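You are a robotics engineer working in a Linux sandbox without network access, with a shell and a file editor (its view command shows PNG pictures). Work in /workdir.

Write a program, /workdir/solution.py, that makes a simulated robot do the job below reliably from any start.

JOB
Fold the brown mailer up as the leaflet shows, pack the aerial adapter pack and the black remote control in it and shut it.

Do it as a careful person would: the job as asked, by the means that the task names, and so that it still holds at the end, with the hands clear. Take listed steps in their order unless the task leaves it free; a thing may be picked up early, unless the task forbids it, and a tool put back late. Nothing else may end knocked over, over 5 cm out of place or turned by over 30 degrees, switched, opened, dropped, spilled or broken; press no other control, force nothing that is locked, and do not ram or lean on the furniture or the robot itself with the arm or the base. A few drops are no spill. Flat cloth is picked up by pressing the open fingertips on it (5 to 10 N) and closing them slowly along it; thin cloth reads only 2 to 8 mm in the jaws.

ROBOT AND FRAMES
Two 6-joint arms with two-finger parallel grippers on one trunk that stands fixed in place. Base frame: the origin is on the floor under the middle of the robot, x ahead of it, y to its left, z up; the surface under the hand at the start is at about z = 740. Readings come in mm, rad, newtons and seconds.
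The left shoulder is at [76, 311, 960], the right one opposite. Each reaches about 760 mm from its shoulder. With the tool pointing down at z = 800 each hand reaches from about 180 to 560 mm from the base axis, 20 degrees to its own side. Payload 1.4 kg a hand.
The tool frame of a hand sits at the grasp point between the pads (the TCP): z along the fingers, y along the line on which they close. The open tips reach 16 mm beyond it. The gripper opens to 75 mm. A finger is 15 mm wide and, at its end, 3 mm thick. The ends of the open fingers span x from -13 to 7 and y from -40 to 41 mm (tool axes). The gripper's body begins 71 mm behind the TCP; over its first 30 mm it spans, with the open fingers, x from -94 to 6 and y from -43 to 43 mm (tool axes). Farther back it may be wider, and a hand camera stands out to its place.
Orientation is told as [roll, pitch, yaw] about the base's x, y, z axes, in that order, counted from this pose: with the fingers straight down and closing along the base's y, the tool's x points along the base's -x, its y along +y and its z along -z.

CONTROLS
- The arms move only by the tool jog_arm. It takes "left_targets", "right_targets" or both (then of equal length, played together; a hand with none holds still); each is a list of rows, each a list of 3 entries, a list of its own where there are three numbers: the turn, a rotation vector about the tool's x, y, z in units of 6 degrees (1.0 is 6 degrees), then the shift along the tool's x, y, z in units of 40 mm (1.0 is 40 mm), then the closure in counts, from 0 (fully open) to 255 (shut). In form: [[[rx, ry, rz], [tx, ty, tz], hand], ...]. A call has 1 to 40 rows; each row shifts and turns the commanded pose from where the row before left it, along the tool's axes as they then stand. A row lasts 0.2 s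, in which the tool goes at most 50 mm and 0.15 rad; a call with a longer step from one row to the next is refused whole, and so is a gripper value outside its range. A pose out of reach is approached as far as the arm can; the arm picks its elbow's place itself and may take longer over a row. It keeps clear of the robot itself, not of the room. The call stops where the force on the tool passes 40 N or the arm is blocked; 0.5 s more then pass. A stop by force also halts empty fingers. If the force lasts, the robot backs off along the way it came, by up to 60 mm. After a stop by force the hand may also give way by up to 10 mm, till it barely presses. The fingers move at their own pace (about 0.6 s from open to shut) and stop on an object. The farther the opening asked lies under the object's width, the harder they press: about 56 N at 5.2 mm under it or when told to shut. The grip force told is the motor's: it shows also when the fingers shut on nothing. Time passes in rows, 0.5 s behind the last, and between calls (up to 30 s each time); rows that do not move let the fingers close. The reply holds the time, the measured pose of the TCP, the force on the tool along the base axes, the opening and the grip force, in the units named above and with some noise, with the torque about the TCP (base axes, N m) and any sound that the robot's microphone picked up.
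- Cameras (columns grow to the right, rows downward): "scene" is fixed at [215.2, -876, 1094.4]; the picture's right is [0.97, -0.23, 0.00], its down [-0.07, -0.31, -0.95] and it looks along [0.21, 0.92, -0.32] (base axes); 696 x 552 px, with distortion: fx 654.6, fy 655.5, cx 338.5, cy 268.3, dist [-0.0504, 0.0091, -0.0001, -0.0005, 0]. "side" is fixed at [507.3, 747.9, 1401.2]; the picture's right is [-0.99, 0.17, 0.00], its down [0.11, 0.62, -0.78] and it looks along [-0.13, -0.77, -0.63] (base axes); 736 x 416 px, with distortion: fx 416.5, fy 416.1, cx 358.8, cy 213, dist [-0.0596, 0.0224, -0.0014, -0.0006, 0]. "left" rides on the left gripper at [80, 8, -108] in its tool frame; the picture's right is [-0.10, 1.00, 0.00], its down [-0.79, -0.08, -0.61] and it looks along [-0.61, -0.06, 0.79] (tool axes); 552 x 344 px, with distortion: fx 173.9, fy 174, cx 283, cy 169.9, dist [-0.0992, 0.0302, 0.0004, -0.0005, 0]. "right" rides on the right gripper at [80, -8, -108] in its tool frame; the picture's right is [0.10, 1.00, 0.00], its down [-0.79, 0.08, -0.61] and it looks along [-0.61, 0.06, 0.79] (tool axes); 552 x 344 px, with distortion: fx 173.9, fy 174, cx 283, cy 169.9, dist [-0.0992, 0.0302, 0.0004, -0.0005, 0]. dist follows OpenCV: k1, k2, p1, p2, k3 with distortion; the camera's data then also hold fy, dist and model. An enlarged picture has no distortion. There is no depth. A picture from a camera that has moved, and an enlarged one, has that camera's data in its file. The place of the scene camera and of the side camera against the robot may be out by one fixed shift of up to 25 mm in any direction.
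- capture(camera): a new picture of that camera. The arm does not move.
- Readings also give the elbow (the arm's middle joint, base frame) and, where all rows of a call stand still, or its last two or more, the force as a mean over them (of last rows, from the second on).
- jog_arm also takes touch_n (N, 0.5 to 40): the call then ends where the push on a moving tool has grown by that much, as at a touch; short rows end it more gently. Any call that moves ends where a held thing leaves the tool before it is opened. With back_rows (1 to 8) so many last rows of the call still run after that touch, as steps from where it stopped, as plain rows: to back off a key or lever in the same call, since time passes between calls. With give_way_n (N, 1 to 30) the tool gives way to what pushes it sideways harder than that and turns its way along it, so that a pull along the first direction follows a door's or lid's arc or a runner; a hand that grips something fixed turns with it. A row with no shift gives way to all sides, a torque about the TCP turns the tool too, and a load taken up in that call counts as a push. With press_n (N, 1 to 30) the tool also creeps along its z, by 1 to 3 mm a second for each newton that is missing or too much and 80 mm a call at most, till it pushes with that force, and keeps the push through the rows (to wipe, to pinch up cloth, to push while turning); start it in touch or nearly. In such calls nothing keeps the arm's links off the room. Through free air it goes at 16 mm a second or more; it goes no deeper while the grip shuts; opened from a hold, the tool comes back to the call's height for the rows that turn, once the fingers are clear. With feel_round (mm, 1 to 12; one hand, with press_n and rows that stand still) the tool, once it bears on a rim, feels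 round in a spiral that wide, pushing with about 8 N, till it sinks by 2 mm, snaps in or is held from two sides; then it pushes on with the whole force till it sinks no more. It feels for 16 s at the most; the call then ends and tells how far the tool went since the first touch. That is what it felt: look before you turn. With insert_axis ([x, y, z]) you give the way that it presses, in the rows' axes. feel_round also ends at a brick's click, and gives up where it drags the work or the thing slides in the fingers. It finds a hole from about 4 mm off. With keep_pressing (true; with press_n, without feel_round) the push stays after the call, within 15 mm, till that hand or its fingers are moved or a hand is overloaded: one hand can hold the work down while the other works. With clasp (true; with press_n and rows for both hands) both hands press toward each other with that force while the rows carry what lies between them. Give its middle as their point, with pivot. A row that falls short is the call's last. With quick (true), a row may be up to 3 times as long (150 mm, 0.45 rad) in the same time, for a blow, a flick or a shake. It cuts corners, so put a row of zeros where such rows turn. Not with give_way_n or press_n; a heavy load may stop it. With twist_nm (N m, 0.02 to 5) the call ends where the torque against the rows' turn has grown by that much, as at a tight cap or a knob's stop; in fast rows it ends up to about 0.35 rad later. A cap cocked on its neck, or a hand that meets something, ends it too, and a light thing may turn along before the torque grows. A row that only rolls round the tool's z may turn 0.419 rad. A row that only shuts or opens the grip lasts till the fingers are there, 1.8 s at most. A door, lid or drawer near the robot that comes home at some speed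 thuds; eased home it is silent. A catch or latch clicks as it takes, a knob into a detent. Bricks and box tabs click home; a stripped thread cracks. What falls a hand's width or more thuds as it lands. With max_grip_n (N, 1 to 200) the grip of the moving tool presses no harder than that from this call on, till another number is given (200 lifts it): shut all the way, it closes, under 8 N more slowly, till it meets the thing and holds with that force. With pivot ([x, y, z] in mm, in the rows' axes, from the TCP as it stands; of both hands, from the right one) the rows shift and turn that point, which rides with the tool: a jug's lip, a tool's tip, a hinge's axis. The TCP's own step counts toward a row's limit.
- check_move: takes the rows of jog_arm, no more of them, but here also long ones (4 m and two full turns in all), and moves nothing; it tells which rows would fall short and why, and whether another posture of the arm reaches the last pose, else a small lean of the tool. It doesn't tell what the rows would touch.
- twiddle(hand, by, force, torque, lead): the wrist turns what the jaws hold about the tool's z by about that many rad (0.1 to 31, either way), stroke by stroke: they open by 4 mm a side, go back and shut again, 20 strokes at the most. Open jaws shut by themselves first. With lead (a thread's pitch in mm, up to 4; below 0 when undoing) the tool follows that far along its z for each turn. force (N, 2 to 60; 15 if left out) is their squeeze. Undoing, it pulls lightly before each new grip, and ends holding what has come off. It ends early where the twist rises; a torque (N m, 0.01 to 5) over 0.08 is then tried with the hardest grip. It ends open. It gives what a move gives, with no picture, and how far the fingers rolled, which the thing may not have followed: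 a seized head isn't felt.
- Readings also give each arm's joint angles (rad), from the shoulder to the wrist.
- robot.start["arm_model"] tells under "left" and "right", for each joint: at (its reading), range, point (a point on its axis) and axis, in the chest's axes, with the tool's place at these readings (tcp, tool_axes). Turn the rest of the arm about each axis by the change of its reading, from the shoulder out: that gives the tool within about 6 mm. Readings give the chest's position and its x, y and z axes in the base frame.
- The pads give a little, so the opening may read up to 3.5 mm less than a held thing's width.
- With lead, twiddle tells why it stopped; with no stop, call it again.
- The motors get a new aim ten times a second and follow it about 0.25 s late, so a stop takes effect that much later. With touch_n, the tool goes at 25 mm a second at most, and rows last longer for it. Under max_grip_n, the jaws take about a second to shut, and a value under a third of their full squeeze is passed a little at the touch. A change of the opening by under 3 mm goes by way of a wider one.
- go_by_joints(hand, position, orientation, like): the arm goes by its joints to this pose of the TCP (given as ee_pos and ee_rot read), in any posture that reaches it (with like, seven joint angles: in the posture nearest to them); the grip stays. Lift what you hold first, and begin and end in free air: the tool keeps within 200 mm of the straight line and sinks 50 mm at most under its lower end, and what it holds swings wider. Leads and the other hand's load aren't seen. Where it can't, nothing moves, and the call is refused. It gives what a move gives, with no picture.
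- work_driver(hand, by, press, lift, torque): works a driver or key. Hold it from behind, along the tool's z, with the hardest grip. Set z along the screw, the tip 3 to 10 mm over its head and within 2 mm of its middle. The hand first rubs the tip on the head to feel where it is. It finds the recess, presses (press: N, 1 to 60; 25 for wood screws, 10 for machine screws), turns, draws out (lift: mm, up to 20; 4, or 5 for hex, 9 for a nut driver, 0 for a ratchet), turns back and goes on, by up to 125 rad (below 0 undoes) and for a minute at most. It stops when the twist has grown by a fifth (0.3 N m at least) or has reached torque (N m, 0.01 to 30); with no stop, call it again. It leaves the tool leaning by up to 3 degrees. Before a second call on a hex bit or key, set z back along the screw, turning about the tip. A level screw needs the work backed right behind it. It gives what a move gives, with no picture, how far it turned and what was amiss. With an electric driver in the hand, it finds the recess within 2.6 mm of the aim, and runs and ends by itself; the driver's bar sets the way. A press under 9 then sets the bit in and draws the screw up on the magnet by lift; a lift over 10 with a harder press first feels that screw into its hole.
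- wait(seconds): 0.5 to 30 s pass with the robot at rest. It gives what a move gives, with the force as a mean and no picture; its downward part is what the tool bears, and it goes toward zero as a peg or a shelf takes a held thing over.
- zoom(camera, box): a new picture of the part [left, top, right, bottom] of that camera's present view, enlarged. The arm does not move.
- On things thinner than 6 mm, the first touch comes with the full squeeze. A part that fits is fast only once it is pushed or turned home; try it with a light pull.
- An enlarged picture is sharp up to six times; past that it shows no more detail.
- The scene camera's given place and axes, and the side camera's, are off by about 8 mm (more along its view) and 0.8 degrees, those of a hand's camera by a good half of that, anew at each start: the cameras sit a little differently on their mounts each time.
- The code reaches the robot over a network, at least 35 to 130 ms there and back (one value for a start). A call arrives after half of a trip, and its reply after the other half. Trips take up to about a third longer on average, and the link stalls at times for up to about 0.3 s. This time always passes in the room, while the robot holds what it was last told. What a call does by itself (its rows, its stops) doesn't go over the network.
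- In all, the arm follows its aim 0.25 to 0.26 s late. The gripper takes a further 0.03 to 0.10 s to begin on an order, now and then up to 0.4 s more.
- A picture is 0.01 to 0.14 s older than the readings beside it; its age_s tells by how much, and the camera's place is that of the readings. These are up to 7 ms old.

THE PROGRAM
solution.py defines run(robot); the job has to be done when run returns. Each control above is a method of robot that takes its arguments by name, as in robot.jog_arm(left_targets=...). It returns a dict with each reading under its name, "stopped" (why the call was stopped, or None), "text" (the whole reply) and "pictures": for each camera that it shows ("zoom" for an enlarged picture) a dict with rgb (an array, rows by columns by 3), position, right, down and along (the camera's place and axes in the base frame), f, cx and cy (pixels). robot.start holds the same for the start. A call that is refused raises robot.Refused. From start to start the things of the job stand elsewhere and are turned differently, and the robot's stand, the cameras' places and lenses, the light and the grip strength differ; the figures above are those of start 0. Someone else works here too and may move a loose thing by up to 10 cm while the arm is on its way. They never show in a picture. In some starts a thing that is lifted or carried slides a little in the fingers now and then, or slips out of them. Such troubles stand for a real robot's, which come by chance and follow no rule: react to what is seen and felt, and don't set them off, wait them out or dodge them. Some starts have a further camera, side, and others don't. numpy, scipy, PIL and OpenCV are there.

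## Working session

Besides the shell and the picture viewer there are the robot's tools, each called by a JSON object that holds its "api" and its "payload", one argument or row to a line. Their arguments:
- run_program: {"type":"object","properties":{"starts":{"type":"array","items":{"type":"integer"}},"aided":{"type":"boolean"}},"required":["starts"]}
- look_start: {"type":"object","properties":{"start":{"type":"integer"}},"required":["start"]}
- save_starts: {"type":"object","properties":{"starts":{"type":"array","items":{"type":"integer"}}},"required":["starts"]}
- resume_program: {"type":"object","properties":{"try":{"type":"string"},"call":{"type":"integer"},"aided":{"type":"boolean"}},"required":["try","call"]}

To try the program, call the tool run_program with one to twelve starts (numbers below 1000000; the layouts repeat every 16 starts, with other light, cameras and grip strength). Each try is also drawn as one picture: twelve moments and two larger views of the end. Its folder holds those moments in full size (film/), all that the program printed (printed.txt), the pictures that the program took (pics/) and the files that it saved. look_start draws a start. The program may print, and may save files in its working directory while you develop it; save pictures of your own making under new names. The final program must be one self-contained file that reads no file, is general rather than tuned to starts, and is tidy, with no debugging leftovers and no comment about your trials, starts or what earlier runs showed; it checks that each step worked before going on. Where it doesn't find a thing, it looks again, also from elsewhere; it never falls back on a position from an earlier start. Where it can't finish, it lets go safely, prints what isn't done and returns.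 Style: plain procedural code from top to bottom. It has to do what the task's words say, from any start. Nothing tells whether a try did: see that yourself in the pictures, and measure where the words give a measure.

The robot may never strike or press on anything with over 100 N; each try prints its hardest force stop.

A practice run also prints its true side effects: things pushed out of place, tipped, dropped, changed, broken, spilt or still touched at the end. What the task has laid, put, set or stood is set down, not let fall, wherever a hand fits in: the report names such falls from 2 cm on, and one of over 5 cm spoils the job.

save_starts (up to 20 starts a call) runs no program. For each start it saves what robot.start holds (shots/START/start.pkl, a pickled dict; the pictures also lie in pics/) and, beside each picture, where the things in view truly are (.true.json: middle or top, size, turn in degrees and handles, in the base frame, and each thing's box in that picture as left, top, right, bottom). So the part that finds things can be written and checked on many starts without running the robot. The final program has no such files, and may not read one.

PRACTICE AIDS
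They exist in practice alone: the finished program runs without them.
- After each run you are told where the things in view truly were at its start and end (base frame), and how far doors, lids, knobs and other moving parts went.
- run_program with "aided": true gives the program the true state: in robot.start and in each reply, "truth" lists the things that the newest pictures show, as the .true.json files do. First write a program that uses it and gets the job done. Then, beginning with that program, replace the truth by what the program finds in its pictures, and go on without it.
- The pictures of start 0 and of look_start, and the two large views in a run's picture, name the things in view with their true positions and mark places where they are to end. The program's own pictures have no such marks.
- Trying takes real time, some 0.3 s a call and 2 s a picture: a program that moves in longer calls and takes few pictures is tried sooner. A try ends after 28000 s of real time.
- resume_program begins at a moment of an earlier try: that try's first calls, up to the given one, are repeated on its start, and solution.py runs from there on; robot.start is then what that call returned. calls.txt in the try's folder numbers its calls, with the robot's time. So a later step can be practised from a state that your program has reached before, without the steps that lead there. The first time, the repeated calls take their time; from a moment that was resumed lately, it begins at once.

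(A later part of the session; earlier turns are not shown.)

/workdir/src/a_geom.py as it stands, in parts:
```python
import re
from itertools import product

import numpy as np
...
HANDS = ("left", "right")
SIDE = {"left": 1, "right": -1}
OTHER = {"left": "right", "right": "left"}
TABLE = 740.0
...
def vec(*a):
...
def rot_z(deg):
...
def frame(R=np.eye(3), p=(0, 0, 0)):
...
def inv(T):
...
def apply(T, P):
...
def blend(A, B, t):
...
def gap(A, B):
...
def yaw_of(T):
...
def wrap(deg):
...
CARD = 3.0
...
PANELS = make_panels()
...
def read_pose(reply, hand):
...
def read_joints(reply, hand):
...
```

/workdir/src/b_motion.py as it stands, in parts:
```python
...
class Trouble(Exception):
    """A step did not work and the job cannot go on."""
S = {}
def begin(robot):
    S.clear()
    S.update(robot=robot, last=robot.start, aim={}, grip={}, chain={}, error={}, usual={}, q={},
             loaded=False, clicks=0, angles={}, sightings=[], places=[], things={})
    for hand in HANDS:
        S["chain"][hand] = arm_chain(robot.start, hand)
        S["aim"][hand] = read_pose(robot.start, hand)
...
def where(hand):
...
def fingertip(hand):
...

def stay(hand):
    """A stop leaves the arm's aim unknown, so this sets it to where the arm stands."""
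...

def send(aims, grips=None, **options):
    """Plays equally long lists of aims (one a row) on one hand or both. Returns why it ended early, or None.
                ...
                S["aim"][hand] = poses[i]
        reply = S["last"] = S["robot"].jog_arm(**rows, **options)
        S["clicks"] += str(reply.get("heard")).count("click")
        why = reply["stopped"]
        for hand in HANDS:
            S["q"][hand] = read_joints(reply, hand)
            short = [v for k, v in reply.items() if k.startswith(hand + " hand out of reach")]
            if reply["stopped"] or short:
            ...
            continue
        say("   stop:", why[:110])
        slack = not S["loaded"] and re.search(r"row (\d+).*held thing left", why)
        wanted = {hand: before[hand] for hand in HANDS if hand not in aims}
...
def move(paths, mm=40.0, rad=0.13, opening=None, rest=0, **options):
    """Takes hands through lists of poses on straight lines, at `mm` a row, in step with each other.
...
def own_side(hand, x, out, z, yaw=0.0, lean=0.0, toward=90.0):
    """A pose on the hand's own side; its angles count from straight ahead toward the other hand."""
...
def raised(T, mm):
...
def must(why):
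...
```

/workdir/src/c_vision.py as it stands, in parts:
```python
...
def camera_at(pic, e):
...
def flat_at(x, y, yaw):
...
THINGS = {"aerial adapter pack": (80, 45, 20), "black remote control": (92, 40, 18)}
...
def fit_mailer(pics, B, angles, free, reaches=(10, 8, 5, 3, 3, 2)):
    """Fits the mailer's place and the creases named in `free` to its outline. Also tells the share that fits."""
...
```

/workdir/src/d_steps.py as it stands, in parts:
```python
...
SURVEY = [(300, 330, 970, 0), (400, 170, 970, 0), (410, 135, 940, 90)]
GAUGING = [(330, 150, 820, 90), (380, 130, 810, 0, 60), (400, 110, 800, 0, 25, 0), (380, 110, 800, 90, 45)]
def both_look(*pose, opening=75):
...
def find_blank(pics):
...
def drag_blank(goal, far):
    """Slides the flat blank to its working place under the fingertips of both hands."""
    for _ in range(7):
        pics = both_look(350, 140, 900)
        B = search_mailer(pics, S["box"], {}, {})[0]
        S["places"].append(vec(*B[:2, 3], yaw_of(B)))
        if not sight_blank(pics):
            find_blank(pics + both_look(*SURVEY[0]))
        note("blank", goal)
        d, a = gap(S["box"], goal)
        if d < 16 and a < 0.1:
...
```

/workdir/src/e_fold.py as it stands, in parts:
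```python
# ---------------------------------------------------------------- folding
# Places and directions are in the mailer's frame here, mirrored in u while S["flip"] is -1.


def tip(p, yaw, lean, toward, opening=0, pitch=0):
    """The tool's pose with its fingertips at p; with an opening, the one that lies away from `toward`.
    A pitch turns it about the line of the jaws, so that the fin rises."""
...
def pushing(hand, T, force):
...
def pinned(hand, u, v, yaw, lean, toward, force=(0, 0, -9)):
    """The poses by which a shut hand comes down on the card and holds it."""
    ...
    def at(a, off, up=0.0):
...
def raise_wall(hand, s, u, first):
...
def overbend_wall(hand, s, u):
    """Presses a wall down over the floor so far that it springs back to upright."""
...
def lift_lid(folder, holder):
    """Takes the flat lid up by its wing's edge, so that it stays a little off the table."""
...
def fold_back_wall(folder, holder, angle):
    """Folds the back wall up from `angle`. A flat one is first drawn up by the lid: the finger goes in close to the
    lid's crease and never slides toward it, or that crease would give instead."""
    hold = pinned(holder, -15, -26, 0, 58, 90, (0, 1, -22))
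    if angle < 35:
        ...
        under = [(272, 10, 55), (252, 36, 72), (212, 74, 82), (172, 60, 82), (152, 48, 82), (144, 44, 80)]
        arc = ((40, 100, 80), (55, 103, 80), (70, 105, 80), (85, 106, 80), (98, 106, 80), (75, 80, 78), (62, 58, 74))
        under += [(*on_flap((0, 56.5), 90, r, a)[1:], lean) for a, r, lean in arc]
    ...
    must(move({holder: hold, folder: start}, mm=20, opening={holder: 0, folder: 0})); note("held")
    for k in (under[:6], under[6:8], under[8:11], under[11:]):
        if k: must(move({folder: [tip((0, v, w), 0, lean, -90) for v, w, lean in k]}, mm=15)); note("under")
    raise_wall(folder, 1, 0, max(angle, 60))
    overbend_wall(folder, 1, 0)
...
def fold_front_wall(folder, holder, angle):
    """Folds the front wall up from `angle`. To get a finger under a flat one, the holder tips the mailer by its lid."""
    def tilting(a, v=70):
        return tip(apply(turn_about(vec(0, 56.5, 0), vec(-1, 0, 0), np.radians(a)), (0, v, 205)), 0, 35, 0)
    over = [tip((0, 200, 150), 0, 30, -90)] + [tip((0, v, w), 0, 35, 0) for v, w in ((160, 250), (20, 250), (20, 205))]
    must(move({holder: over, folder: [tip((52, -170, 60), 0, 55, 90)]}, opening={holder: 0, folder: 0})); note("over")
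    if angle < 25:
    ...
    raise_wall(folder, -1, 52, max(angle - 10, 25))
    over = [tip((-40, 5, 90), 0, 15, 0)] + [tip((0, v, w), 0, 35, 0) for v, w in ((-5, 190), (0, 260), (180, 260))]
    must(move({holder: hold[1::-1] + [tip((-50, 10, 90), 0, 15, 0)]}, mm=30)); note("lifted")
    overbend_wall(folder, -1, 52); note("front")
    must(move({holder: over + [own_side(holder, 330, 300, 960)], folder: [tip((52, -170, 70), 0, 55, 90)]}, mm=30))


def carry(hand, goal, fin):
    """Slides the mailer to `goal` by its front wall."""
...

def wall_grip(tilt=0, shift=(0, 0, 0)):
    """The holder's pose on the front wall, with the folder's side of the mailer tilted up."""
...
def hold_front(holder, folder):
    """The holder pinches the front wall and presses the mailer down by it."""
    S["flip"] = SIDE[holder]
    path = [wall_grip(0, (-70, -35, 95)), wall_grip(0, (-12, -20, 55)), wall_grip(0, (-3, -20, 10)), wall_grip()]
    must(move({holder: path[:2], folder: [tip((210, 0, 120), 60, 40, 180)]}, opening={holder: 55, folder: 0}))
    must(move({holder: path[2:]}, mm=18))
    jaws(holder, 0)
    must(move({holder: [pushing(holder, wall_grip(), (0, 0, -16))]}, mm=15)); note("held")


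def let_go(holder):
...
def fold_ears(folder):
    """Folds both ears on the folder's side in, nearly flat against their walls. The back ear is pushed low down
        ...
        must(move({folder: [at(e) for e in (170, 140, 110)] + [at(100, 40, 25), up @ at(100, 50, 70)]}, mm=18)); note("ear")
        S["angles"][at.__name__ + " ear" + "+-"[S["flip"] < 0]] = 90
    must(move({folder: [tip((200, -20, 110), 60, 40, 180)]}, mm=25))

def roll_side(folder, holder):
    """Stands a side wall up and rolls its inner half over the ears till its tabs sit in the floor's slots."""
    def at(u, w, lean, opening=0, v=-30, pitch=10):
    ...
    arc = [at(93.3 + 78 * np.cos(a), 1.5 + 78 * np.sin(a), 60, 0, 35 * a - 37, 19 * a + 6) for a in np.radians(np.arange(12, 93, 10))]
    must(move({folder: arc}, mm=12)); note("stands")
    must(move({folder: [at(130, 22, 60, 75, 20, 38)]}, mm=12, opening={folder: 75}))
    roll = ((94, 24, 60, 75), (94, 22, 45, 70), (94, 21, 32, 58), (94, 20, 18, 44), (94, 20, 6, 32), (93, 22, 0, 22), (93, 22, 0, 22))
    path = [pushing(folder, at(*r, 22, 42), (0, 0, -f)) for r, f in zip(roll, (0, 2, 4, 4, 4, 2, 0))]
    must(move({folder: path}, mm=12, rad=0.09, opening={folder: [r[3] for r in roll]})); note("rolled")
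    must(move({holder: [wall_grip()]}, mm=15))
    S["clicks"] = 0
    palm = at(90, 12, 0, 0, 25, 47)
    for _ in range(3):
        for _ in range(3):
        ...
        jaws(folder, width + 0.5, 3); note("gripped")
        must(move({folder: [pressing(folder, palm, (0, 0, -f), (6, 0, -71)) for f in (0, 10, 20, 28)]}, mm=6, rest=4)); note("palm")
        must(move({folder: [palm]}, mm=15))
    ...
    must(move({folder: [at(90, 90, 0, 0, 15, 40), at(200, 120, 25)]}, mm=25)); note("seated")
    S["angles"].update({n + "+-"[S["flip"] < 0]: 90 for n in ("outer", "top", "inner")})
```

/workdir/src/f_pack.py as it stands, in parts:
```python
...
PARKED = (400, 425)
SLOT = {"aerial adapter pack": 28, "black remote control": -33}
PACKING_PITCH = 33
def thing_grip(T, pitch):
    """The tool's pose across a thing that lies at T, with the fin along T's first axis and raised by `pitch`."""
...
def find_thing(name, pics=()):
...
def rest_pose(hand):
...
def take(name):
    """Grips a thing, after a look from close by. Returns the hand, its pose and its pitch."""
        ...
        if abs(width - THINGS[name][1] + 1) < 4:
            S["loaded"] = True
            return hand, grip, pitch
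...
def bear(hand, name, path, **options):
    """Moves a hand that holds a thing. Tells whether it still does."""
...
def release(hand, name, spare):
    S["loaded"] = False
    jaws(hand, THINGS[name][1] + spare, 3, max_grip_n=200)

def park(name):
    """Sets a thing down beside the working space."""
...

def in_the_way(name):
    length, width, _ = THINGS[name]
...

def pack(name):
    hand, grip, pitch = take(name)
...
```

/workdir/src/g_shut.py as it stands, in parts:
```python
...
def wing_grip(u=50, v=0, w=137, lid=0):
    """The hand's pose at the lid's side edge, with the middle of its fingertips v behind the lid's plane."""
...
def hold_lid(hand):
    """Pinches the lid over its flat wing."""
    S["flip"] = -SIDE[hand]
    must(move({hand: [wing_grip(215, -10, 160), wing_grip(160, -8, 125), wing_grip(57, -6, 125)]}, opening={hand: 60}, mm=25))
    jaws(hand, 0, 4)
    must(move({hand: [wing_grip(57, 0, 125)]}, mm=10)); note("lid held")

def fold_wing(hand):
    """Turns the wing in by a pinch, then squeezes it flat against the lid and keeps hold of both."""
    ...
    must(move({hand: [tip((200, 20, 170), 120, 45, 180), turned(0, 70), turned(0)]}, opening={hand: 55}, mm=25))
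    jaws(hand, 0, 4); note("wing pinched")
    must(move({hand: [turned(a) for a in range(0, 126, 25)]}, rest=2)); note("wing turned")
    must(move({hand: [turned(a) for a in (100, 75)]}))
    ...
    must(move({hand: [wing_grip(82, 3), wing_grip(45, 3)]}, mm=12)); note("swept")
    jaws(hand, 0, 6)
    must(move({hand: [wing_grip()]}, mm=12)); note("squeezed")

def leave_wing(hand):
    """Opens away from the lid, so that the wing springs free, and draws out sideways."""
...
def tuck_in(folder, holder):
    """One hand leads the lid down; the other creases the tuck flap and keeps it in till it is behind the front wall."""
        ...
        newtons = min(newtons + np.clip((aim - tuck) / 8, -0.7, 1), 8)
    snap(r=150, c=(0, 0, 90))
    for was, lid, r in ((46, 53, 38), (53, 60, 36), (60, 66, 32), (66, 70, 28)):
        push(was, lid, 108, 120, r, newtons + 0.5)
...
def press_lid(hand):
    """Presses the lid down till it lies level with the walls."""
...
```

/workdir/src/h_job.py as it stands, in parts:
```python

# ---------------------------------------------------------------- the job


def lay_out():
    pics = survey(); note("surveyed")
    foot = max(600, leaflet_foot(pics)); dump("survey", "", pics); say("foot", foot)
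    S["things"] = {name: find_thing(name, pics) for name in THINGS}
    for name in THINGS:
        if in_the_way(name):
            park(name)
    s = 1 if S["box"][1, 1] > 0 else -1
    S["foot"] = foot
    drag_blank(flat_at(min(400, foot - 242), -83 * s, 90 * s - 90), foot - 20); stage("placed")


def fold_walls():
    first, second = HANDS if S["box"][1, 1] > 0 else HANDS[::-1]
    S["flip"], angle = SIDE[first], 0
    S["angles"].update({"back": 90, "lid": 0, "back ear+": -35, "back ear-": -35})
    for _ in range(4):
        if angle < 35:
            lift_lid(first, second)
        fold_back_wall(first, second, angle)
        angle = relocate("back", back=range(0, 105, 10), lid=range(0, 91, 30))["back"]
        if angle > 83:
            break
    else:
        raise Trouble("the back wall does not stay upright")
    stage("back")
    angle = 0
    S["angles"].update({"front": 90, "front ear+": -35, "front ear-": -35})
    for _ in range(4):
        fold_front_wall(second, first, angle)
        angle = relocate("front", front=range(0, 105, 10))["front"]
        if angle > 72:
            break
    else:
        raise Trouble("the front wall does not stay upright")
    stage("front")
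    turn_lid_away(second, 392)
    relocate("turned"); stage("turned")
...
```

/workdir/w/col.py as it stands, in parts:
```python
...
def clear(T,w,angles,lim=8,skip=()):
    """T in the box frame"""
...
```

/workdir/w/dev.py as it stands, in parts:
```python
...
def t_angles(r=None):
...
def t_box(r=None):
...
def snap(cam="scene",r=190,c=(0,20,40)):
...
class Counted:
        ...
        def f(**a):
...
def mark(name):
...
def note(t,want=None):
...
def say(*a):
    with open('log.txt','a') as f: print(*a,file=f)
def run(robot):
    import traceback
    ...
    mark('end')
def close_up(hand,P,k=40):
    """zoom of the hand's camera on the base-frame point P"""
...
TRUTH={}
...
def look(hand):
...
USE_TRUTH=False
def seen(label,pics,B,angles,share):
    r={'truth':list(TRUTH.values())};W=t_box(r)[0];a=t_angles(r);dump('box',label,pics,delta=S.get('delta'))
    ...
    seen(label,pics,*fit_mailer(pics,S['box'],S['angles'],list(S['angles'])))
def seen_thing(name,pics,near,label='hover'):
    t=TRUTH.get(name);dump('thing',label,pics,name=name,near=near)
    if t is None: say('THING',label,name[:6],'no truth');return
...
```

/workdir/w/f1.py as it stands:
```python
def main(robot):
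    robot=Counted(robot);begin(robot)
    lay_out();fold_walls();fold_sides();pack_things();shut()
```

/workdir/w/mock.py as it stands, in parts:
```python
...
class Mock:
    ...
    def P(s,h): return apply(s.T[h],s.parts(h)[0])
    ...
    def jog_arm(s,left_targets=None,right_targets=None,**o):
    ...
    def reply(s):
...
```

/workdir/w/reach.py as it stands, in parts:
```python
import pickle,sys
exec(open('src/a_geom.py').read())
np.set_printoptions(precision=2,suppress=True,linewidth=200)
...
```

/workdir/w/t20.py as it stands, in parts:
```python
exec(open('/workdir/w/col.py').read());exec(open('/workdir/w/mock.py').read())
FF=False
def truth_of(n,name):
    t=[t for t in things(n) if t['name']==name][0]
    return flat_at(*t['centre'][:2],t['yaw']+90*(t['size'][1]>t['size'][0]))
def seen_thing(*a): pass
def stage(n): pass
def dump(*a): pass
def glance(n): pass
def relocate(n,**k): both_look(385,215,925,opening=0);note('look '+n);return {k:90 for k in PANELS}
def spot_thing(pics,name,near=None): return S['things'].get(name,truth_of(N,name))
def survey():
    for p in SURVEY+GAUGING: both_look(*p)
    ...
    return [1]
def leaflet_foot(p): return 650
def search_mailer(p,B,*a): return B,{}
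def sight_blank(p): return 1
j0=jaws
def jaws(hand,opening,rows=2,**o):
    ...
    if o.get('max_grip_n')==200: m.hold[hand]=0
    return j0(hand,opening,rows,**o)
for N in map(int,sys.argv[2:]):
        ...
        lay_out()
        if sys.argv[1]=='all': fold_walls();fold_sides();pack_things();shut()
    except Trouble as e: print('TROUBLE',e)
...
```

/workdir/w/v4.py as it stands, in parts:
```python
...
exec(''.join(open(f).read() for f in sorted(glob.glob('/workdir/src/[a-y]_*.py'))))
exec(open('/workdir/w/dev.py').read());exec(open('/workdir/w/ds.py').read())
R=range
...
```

```bash
cd /workdir; cp -r src src_bak_082; python3 - <<'EOF'
p='src/b_motion.py';s=open(p).read()
a=s.index('def stay(hand)');b=s.index('def send(')
s=s[:a]+'''def keep(reply):
    S["last"] = reply
    S["clicks"] += str(reply.get("heard")).count("click")
    S["q"] = {hand: read_joints(reply, hand) for hand in HANDS}
    return reply


def stay(hand):
    """A stop leaves the arm's aim unknown, so this sets it to where the arm stands."""
    position, orientation, joints = (list(S["last"][hand + k]) for k in ("_ee_pos", "_ee_rot", "_joint angles"))
    S["aim"][hand] = read_pose(S["last"], hand)
    with suppress(S["robot"].Refused):
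        keep(S["robot"].go_by_joints(hand=hand, position=position, orientation=orientation, like=joints))


'''+s[b:]
s=s.replace('''        reply = S["last"] = S["robot"].jog_arm(**rows, **options)
        S["clicks"] += str(reply.get("heard")).count("click")
''','''        reply = keep(S["robot"].jog_arm(**rows, **options))
''').replace('''            S["q"][hand] = read_joints(reply, hand)
            short =''','''            short =''')
s=s.replace('''        say("   stop:", why[:110])
''','''        say("   stop:", why[:110], "clicks", S["clicks"])
''')
s=s.replace("loaded=False","loaded=None")
open(p,'w').write(s)
p='src/a_geom.py';s=open(p).read()
s=s.replace('import re\n','import re\nfrom contextlib import suppress\n')
open(p,'w').write(s)

p='src/d_steps.py';s=open(p).read()
a=s.index('def survey');b=s.index('def leaflet_foot')
s=s[:a]+'''def follow_blank():
    """Finds the flat blank again, near its last place or anywhere. Returns how far from that place it lies."""
    pics, before = both_look(350, 140, 900), S["box"]
    B = search_mailer(pics, before, {}, {})[0]
    S["places"].append(vec(*B[:2, 3], yaw_of(B)))
    if not sight_blank(pics):
        find_blank(pics + both_look(*SURVEY[0]))
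    return gap(S["box"], flat_at(*S["places"][0]))


def survey():
    """Finds the blank and gauges the arms on its outline. That counts only if it has lain still meanwhile."""
    for _ in range(3):
        S.update(sightings=[], places=[], error={hand: np.zeros(15) for hand in HANDS})
        pics = [pic for pose in SURVEY for pic in both_look(*pose)]
        find_blank(pics)
        for pose in GAUGING:
            sight_blank(both_look(*pose))
        mm, rad = follow_blank(); say("survey", len(S["sightings"]), round(mm, 1), round(rad, 3), np.sqrt(np.mean(S["dbg"] ** 2)).round(2))
        if mm < 7 and rad < 0.04:
            break
    for pic in pics:
        pic["pose"] = camera_at(pic, S["error"][pic["hand"]])
    return pics


'''+s[b:]
s=s.replace('''        pics = both_look(350, 140, 900)
        B = search_mailer(pics, S["box"], {}, {})[0]
        S["places"].append(vec(*B[:2, 3], yaw_of(B)))
        if not sight_blank(pics):
            find_blank(pics + both_look(*SURVEY[0]))
        note("blank", goal)
''','''        follow_blank(); note("blank", goal)
''')
s=s.replace('''    """Finds the flat blank again, near its last place or anywhere. Returns how far from that place it lies."""
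    pics, before = both_look(350, 140, 900), S["box"]
    B = search_mailer(pics, before, {}, {})[0]
''','''    """Finds the flat blank again, near its last place or else anywhere."""
    pics = both_look(350, 140, 900)
    B = search_mailer(pics, S["box"], {}, {})[0]
''').replace('''    return gap(S["box"], flat_at(*S["places"][0]))
''','').replace('''        mm, rad = follow_blank(); say(''','''        follow_blank()
        mm, rad = gap(S["box"], flat_at(*S["places"][0])); say(''')
a=s.index('def relocate')
s=s[:a]+'''def relocate(doubts=None):
    """Looks at the mailer from both sides and fits its place anew. Of the angles listed for a crease in `doubts`,
    it finds the right one. Returns the angles of the creases, and the pictures."""
    pics = both_look(385, 215, 925, opening=0)
    B, angles = search_mailer(pics, S["box"], S["angles"], doubts or {})
    B, angles, share = fit_mailer(pics, B, angles, list(angles)); seen(pics, B, angles, share, doubts)
    if share < 0.45:
        pics += both_look(*SURVEY[0], opening=0)
        B, angles = search_mailer(pics, S["box"], S["angles"], doubts or {})
        B, angles, share = fit_mailer(pics, B, angles, list(angles)); seen(pics, B, angles, share, doubts)
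    if share < 0.35:
        raise Trouble("the mailer was not found again")
    S["box"] = B
    return angles, pics
'''
open(p,'w').write(s)

p='src/e_fold.py';s=open(p).read()
s=s.replace('hold = pinned(holder, -15, -26, 0, 58, 90, (0, 1, -22))','hold = pinned(holder, -15, -26, 0, 55, 90, (0, 1, -22))')
s=s.replace('(98, 106, 80), (75, 80, 78), (62, 58, 74))','(98, 106, 80), (70, 103, 80), (50, 98, 78), (44, 48, 72))')
s=s.replace('''    for k in (under[:6], under[6:8], under[8:11], under[11:]):
        if k: must(move({folder: [tip((0, v, w), 0, lean, -90) for v, w, lean in k]}, mm=15)); note("under")
    raise_wall(folder, 1, 0, max(angle, 60))''','''    must(move({folder: [tip((0, v, w), 0, lean, -90) for v, w, lean in under]}, mm=14)); note("under")
    raise_wall(folder, 1, 0, max(angle, 50))''')
s=s.replace('''    over = [tip((0, 200, 150), 0, 30, -90)] + [tip((0, v, w), 0, 35, 0) for v, w in ((160, 250), (20, 250), (20, 205))]
''','''    over = [tip((0, 200, 150), 0, 30, -90), tip((0, 160, 250), 0, 42, 0), tip((0, 20, 250), 0, 42, 0), tilting(0, 20)]
''')
s=s.replace('''    over = [tip((-40, 5, 90), 0, 15, 0)] + [tip((0, v, w), 0, 35, 0) for v, w in ((-5, 190), (0, 260), (180, 260))]
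    must(move({holder: hold[1::-1] + [tip((-50, 10, 90), 0, 15, 0)]}, mm=30)); note("lifted")
    overbend_wall(folder, -1, 52); note("front")
    must(move({holder: over + [own_side(holder, 330, 300, 960)], folder: [tip((52, -170, 70), 0, 55, 90)]}, mm=30))
''','''    over = [tip((-50, 10, 90), 0, 15, 0), tip((0, 0, 190), 0, 35, 0), tip((0, 0, 255), 0, 42, 0), tip((0, 180, 255), 0, 42, 0)]
    must(move({holder: hold[1::-1] + over + [own_side(holder, 330, 300, 960)]}, mm=30)); note("lifted")
    overbend_wall(folder, -1, 52); note("front")
''')
a=s.index('def carry');b=s.index('def wall_grip')
s=s[:a]+'''def pinch(hand, poses, opening):
    """Comes in along poses of the mailer's frame and shuts the jaws on card. Where it gets none, it looks again."""
    poses = [inv(S["box"]) @ T for T in poses]
    for _ in range(3):
        path = [S["box"] @ T for T in poses]
        must(move({hand: path[:2]}, opening={hand: opening}, mm=35))
        must(move({hand: path[2:]}, mm=18))
        if jaws(hand, 0, 3) > 1:
            return
        jaws(hand, opening); note("missed")
        must(move({hand: path[::-1]}, mm=25))
        relocate()
    raise Trouble("the mailer could not be gripped")


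def carry(hand, goal, fin):
    """Slides the mailer to `goal` by its front wall."""
    pinch(hand, [tip((0, v, w), fin, 0, 0) for v, w in ((-110, 110), (-56.5, 85), (-56.5, 33))], 55); note("pinch")
    held, grip = inv(S["box"]) @ where(hand), inv(S["box"]) @ tip((0, -56.5, 33), fin, 0, 0)
    path = [raised(blend(S["box"], goal, t) @ grip, 2) for t in np.linspace(0, 1, 6)]
    must(move({hand: path}, mm=20, rad=0.07))
    B = where(hand) @ inv(held)
    S["box"] = flat_at(*B[:2, 3], yaw_of(B)); note("carried")
    jaws(hand, 45)
    must(move({hand: [tip((0, -56.5, 85), fin, 0, 0)]}, mm=25))


def turn_lid_away(hand):
    """Turns the mailer in two grips till its front wall faces the robot."""
    s = S["flip"] = SIDE[OTHER[hand]]
    must(move({OTHER[hand]: [own_side(OTHER[hand], 330, 300, 960)]}))
    carry(hand, flat_at(WORK[0, 3], -50 * s, -90 + 35 * s), 0)
    must(move({hand: [own_side(hand, 300, 210, 860, yaw) for yaw in (-40, 40, 120)]}))
    carry(hand, WORK, 180)
    must(move({hand: [own_side(hand, 310, 150, 860, 90), own_side(hand, 340, 220, 880)]}))


def put_back():
    """Slides the mailer back to its working place if it has strayed."""
    for _ in range(3):
        mm, rad = gap(S["box"], WORK)
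        if mm < 28 and rad < 0.14:
            return
        hand = HANDS[int(S["box"][1, 3] < 0)]
        S["flip"] = SIDE[OTHER[hand]]
        must(move({OTHER[hand]: [own_side(OTHER[hand], 330, 300, 960)], hand: [own_side(hand, 300, 210, 860, 120)]}))
        carry(hand, WORK, 180)
        must(move({hand: [own_side(hand, 310, 150, 860, 90), own_side(hand, 340, 220, 880)]}))
        relocate()
    raise Trouble("the mailer could not be slid into place")


'''+s[b:]
s=s.replace('''while S["flip"] is -1.

''','''while S["flip"] is -1.

WORK = flat_at(392, 0, -90)

''')
s=s.replace('''    path = [wall_grip(0, (-70, -35, 95)), wall_grip(0, (-12, -20, 55)), wall_grip(0, (-3, -20, 10)), wall_grip()]
    must(move({holder: path[:2], folder: [tip((210, 0, 120), 60, 40, 180)]}, opening={holder: 55, folder: 0}))
    must(move({holder: path[2:]}, mm=18))
    jaws(holder, 0)
    must(move({holder: [pushing(holder, wall_grip(), (0, 0, -16))]}, mm=15)); note("held")
''','''    must(move({folder: [tip((210, 0, 120), 60, 40, 180)]}, opening={folder: 0}))
    pinch(holder, [wall_grip(0, shift) for shift in ((-70, -35, 95), (-12, -20, 55), (-3, -20, 10), (0, 0, 0))], 55)
    must(move({holder: [pushing(holder, wall_grip(), (0, 0, -16))]}, mm=15)); note("held")
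''')
s=s.replace('''    must(move({folder: arc}, mm=12)); note("stands")
''','''    must(move({folder: arc}, mm=12)); note("stands")
    if np.linalg.norm(fingertip(folder) - apply(arc[-1], (0, 0, 16))) > 14:
        must(move({folder: [at(170, 70, 60), at(230, 120, 40)]}, mm=20)); note("blocked")
        return
''')
s=s.replace('''    palm = at(90, 12, 0, 0, 25, 47)
    for _ in range(3):''','''    palm = at(90, 12, 0, 0, 25, 47)
    for _ in range(4):''').replace('''note("palm")''','''note(f"palm {S['clicks']}")''')
s=s.replace('''    S["angles"].update({n + "+-"[S["flip"] < 0]: 90 for n in ("outer", "top", "inner")})
''','')
s=s.replace('''        S["angles"][at.__name__ + " ear" + "+-"[S["flip"] < 0]] = 90
''','')
open(p,'w').write(s)

p='src/f_pack.py';s=open(p).read()
s=s.replace('S["loaded"] = True','S["loaded"] = hand').replace('S["loaded"] = False','S["loaded"] = None')
a=s.index('def park(');b=s.index('def in_the_way')
s=s[:a]+'''def set_aside(name, hand, grip, pitch):
    """Sets the held thing down beside the working space. Tells whether it got there."""
    goal = flat_at(PARKED[0], PARKED[1] * SIDE[hand], 0)
    if any(gap(goal, T)[0] < 90 for other, T in S["things"].items() if other != name):
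        goal[1, 3] += 110 * SIDE[hand]
    put = thing_grip(goal, pitch)
    kept = bear(hand, name, [raised(grip, 16), raised(put, 16)], mm=25, rad=0.1) and bear(hand, name, [put], mm=8, rest=1)
    release(hand, name, 25); note("parked")
    S["things"][name] = goal if kept else flat_at(*fingertip(hand)[:2], yaw_of(where(hand)))
    must(move({hand: [raised(where(hand), 50), rest_pose(hand)]}, mm=30))
    return kept


def park(name):
    for _ in range(4):
        if set_aside(name, *take(name)):
            return
    raise Trouble(f"the {name} could not be set aside")


'''+s[b:]
a=s.index('def pack(')
s=s[:a]+'''def lay_in(name, hand, grip):
    """Lays the held thing on the mailer's floor, a little toward the back so that the tuck flap has room."""
    put = thing_grip(S["box"] @ frame(rot_z(90), (SLOT[name], 0, CARD)), PACKING_PITCH)
    front = frame(p=S["box"][:3, :3] @ (0, -42, 92)) @ put
    aside = frame(p=(0, 150 * SIDE[hand], 0)) @ front
    way = [raised(grip, 16), frame(p=(0, 80 * SIDE[hand], -72)) @ aside, aside, front, raised(put, 84)]
    kept = bear(hand, name, way, mm=30); note("carried"); seen_thing(name, [look(hand)], put, "held")
    kept = kept and bear(hand, name, [raised(put, 30), put, frame(p=S["box"][:3, :3] @ (0, 5, 0)) @ put], mm=12); note("set")
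    release(hand, name, 8)
    here = put if kept else where(hand)
    must(move({hand: [raised(here, 30), raised(here, 50) @ frame(p=(0, 0, -50)), aside]}, mm=25)); note("released")


def packed(name, pics):
    """Whether the thing is seen to lie on the mailer's floor."""
    T = spot_thing(pics, name, S["box"], CARD); seen_thing(name, pics, S["box"], "packed", T)
    if T is None:
        return False
    length, width, _ = THINGS[name]
    corners = apply(inv(S["box"]) @ T, [(s * length / 2, t * width / 2, 0) for s in (1, -1) for t in (1, -1)])
    S["things"][name] = T
    return (np.abs(corners[:, :2]) < (90, 62)).all()


def pack(name):
    for _ in range(4):
        hand, grip, pitch = take(name)
        if pitch != PACKING_PITCH:
            set_aside(name, hand, grip, pitch)
            continue
        lay_in(name, hand, grip)
        pics = relocate()[1]
        if packed(name, pics):
            return
        S["things"][name] = find_thing(name, pics)
    raise Trouble(f"the {name} could not be packed")
'''
open(p,'w').write(s)

p='src/g_shut.py';s=open(p).read()
s=s.replace('''    must(move({hand: [wing_grip(215, -10, 160), wing_grip(160, -8, 125), wing_grip(57, -6, 125)]}, opening={hand: 60}, mm=25))
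    jaws(hand, 0, 4)
''','''    pinch(hand, [wing_grip(215, -10, 160), wing_grip(160, -8, 125), wing_grip(57, -6, 125)], 60)
''')
s=s.replace('''    jaws(hand, 0, 4); note("wing pinched")
''','''    if jaws(hand, 0, 4) < 1:
        raise Trouble("a wing of the lid could not be gripped")
''')
s=s.replace('''    jaws(hand, 0, 6)
    must(move({hand: [wing_grip()]}, mm=12)); note("squeezed")''','''    if jaws(hand, 0, 6) < 4:
        raise Trouble("a wing of the lid did not fold in")
    must(move({hand: [wing_grip()]}, mm=12)); note("wing squeezed")''')
s=s.replace('''    snap(r=150, c=(0, 0, 90))
''','')
open(p,'w').write(s)

open('src/h_job.py','w').write('''
# ---------------------------------------------------------------- the job


def lay_out():
    pics = survey(); note("surveyed")
    S["foot"] = max(600, leaflet_foot(pics)); dump("survey", "", pics); say("foot", S["foot"])
    S["things"] = {name: find_thing(name, pics) for name in THINGS}
    for name in THINGS:
        if in_the_way(name):
            park(name)


def fold_back():
    s = S["flip"] = 1 if S["box"][1, 1] > 0 else -1
    folder, holder = HANDS[::s]
    S["angles"].update({"back": 90, "lid": 0, "back ear+": -35, "back ear-": -35})
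    found = {"back": 0}
    for _ in range(4):
        if found["back"] < 8:
            drag_blank(flat_at(min(400, S["foot"] - 242), -83 * s, 90 * s - 90), S["foot"] - 20); stage("placed")
        if found["back"] < 35:
            lift_lid(folder, holder)
        fold_back_wall(folder, holder, found["back"])
        found = relocate({"back": range(0, 105, 10), "lid": range(0, 91, 30)})[0]
        if found["back"] > 85 and found["lid"] < 3:
            return
    if found["back"] < 78 or found["lid"] > 12:
        raise Trouble("the back wall does not stay upright")


def fold_front():
    holder, folder = HANDS[::S["flip"]]
    S["angles"].update({"front": 88, "front ear+": -25, "front ear-": -25})
    angle = 0
    for _ in range(3):
        fold_front_wall(folder, holder, angle)
        angle = relocate({"front": (0, 20, 40, 88)})[0]["front"]; stage("front")
        if angle > 50:
            turn_lid_away(folder)
            relocate()
            return
    raise Trouble("the front wall does not stay upright")


def fold_in_ears():
    for holder, tag in zip(HANDS, "+-"):
        ears = ("front ear" + tag, "back ear" + tag)
        S["angles"].update({ear: 92 for ear in ears})
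        for _ in range(3):
            put_back()
            hold_front(holder, OTHER[holder])
            fold_ears(OTHER[holder])
            let_go(holder)
            found = relocate({ear: (-30, 92) for ear in ears})[0]
            if min(found[ear] for ear in ears) > 30:
                break
        else:
            raise Trouble("the ears do not stay folded in")


def fold_sides():
    for folder, tag in zip(HANDS, "-+"):
        S["angles"].update({part + tag: 90 for part in ("outer", "top", "inner")})
        for _ in range(3):
            put_back()
            hold_front(OTHER[folder], folder)
            roll_side(folder, OTHER[folder])
            let_go(OTHER[folder])
            found = relocate({"outer" + tag: range(0, 91, 15), "top" + tag: (0, 45, 90), "inner" + tag: (0, 45, 90)})[0]; stage("side" + tag)
            if found["outer" + tag] > 80:
                break
        else:
            raise Trouble("a side wall does not lock")


def pack_things():
    for name in THINGS:
        put_back()
        pack(name)


def shut():
    left, right = HANDS
    put_back()
    hold_lid(left)
    fold_wing(right)
    leave_wing(left)
    fold_wing(left)
    leave_wing(right); stage("wings")
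    tuck_in(right, left)
    press_lid(right)
    S["angles"].update({"lid": 90, "tuck": 90, "wing+": 100, "wing-": 100})
    if relocate({"lid": range(0, 91, 10), "tuck": (45, 90)})[0]["lid"] < 80:
        raise Trouble("the lid does not stay shut")


def withdraw():
    """Sets down what a hand holds, opens both and lifts them clear."""
    for hand in HANDS:
        stay(hand)
    for hand in HANDS:
        with suppress(Trouble, S["robot"].Refused):
            if S["loaded"] == hand:
                move({hand: [raised(where(hand), TABLE + 6 - fingertip(hand)[2])]}, mm=8, touch_n=6)
                S["loaded"] = None
            jaws(hand, S["last"][hand + "_width"] + 20, 3, max_grip_n=200)
            move({hand: [where(hand) @ frame(p=(0, 0, -90))]}, mm=20)
            move({hand: [own_side(hand, 330, 330, 970)]}, mm=30)


STEPS = [("find and clear the mailer", lay_out), ("fold the back wall", fold_back), ("fold the front wall", fold_front),
         ("fold the ears in", fold_in_ears), ("roll the side walls", fold_sides), ("pack the things", pack_things),
         ("shut the lid", shut)]


def run(robot):
    begin(robot)
    for i, (_, step) in enumerate(STEPS):
        try:
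            step(); stage(step.__name__)
        except (Trouble, robot.Refused) as trouble:
            failed(trouble)
            withdraw()
            print(f"Stopped, as {trouble}. Not done: {', '.join(name for name, _ in STEPS[i:])}.")
            return
    print("The mailer is folded, packed and shut.")
''')

p='w/dev.py';s=open(p).read()
a=s.index('def run(robot)');b=s.index('def close_up')
s=s[:a]+'''real_run=run
def failed(e):
    import traceback
    say('EXC',repr(e)[:200],[f'{f.name}:{f.line[:50]}' for f in traceback.extract_tb(e.__traceback__)[-3:] if f.name!='must'])
    try: note('fail');snap()
    except Exception: pass
def run(robot):
    try: main(robot)
    except Exception as e: failed(e)
    mark('end')
'''+s[b:]
a=s.index('def seen(');b=s.index('def glance')
s=s[:a]+'''def seen(pics,B,angles,share,doubts):
    import inspect
    label=inspect.stack()[2].function
    r={'truth':list(TRUTH.values())};W=t_box(r)[0];a=t_angles(r);dump('box',label,pics,delta=S.get('delta'),doubts=doubts)
    o=' '.join(f"{k.replace(' ear','E')}={a.get(k,np.nan):.0f}>{v:.0f}" for k,v in angles.items() if k in (doubts or {}) or k in('back','lid'))
    if W is None: say('SEEN',label,f'at {B[0,3]:.0f},{B[1,3]:.0f},{yaw_of(B):.0f} sh{share:.2f}',o);return
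    W=frame(p=S.get('delta',(0,0,0)))@W;D=inv(W)@B;P=inv(S['box'])@W
    say(f"SEEN {label} drift{P[0,3]:.0f},{P[1,3]:.0f},{yaw_of(P):.0f} at {W[0,3]:.0f},{W[1,3]:.0f},{yaw_of(W):.0f} err{D[0,3]:.0f},{D[1,3]:.0f},{yaw_of(D):.1f} sh{share:.2f}",o)
'''+s[s.index('def seen_thing'):]
s=s.replace("def seen_thing(name,pics,near,label='hover'):\n","def seen_thing(name,pics,near,label='hover',T=None):\n    if label=='packed':\n        D=None if T is None else inv(S['box'])@T;say('PACKED',name[:6],round(S['dbg'],2),None if T is None else f'{D[0,3]:.0f},{D[1,3]:.0f},{wrap(2*yaw_of(D)-180)/2:.0f}');return\n")
open(p,'w').write(s)
open('w/f1.py','w').write('def main(robot):\n    real_run(Counted(robot))\n')
s=open('w/t20.py').read()
s=s.replace("def relocate(n,**k): both_look(385,215,925,opening=0);note('look '+n);return {k:90 for k in PANELS}","def relocate(d=None): both_look(385,215,925,opening=0);note('look');return {**{k:90 for k in PANELS},'lid':90*('tuck' in (d or {}))},[]\ndef packed(*a): return True\ndef follow_blank(): both_look(350,140,900)\ndef say(*a): pass")
s=s.replace("if sys.argv[1]=='all': fold_walls();fold_sides();pack_things();shut()","if sys.argv[1]=='all': [st() for _,st in STEPS[1:]]")
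s=s.replace("    return j0(hand,opening,rows,**o)","    w=j0(hand,opening,rows,**o)\n    return w if o or opening else 6")
s=s.replace("def leaflet_foot(p): return 650","def leaflet_foot(p): return float(os.environ.get('FOOT',650))").replace("FF=False","FF=False\nimport os")
open('w/t20.py','w').write(s)
EOF
FOOT=600 python3 w/t20.py all 1 4 2>&1 | cut -c1-110 | grep -v "^   [a-z 0-9.]*t=[0-9]* [lr]\.[a-z]*/" | head -40; w/build.sh w/dev.py w/f1.py
```

```text
start 1
   push t=70 cam=12 minx=155 r.body/lid=1 r.body/tuck=16 r.fin/back=-1 r.fin/lid=-1 r.tip/lid=0
   up t=72 gap=41 l.arm/tuck=-3
   under t=87 jl5=6 l.tip/lid=-1
   over t=93 gap=35 l.arm/lid=-1 l.arm/tuck=6 l.body/lid=0 l.body/wing+=0 l.cam/lid=10 l.cam/wing-=6 l.cyl/lid
   held t=117 cam=11 l.body/lid=4 l.body/tuck=4 l.cam/wing-=17 l.fin/tuck=2 l.tip/tuck=0
   at 136 t=121 gap=38 r.fin/front=0 r.fin/front ear+=0 r.tip/front=5
   lifted t=127 cam=11 gap=38 l.arm/tuck=5 l.body/lid=3 l.body/tuck=2 l.cam/wing-=17 l.cyl/tuck=14
   flat t=185 -maxx=-570 r.arm/wing+=10 r.body/front ear+=15 r.body/wing+=0 r.cyl/wing+=9 r.fin/back=0 r.fin/b
   flat t=225 -maxx=-574 l.arm/wing-=10 l.body/front ear-=14 l.body/wing-=0 l.cyl/wing-=8 l.fin/back=0 l.fin/b
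   upright t=262 -maxx=-562 l.fin/wing-=9 l.tip/back=0 l.tip/outer-=-1
   upright t=337 -maxx=-561 r.body/wing+=16 r.fin/outer+=8 r.fin/wing+=9 r.tip/back=0 r.tip/outer+=-1
   carried t=408 cam=18
   carried t=427 cam=18
   lid held t=443 jl4=9 jl6=11 l.body/wing-=9 l.fin/lid=1 l.fin/wing-=-1 l.tip/lid=-1 l.tip/wing-=-1
   swept t=465 jr6=8 r.body/wing+=9
   wing squeezed t=468 jr6=8 r.body/wing+=9 r.fin/lid=-1 r.fin/wing+=-1 r.tip/lid=-1 r.tip/wing+=-1
   left wing t=471 jl6=9 l.body/wing-=12 l.fin/lid=0 l.fin/wing-=-1 l.tip/lid=-1 l.tip/wing-=-1
   swept t=495 jl6=8 l.body/wing-=7
   wing squeezed t=498 jl6=8 l.body/wing-=7 l.fin/lid=0 l.fin/wing-=-1 l.tip/lid=-1 l.tip/wing-=-1
   left wing t=502 jr6=9 r.body/wing+=12 r.fin/lid=-1 r.fin/wing+=-1 r.tip/lid=-1 r.tip/wing+=-1
   leaned t=506 jl6=10 l.body/wing-=5 l.fin/lid=6 l.fin/wing-=-1 l.tip/lid=9 l.tip/wing-=9
   lid 46 tuck 54 r 38 6.9 t=519 gap=44
   lid 46 tuck 63 r 38 7.3 t=520 gap=44
   lid 46 tuck 72 r 38 7.6 t=520 gap=43
   lid 46 tuck 81 r 38 8.0 t=521 gap=43
   lid 46 tuck 90 r 38 8.0 t=522 gap=43
   lid 46 tuck 99 r 38 8.0 t=523 gap=43
   lid 46 tuck 108 r 38 8.0 t=524 gap=43
   lid 70 tuck 116 r 28 8.5 t=529 jl4=5
   off tuck t=531 jl4=4 l.fin/top-=9
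   opened t=534 jl4=4 l.fin/outer-=7 l.fin/top-=7
   out t=538 jl4=5
t 544.7999999999929
start 4
   push t=70 cam=12 minx=154 l.body/lid=1 l.fin/back=-1 l.fin/lid=-1 l.tip/lid=0
   up t=73 gap=39 r.arm/tuck=-3
   under t=87 jr5=6 r.tip/lid=-1
   over t=94 gap=35 r.arm/lid=-1 r.arm/tuck=0 r.body/back ear-=16 r.body/lid=0 r.body/wing-=0 r.cam/lid=6 r.ca
   held t=118 cam=11 r.body/lid=5 r.body/tuck=5 r.fin/tuck=2 r.tip/tuck=0
built
```

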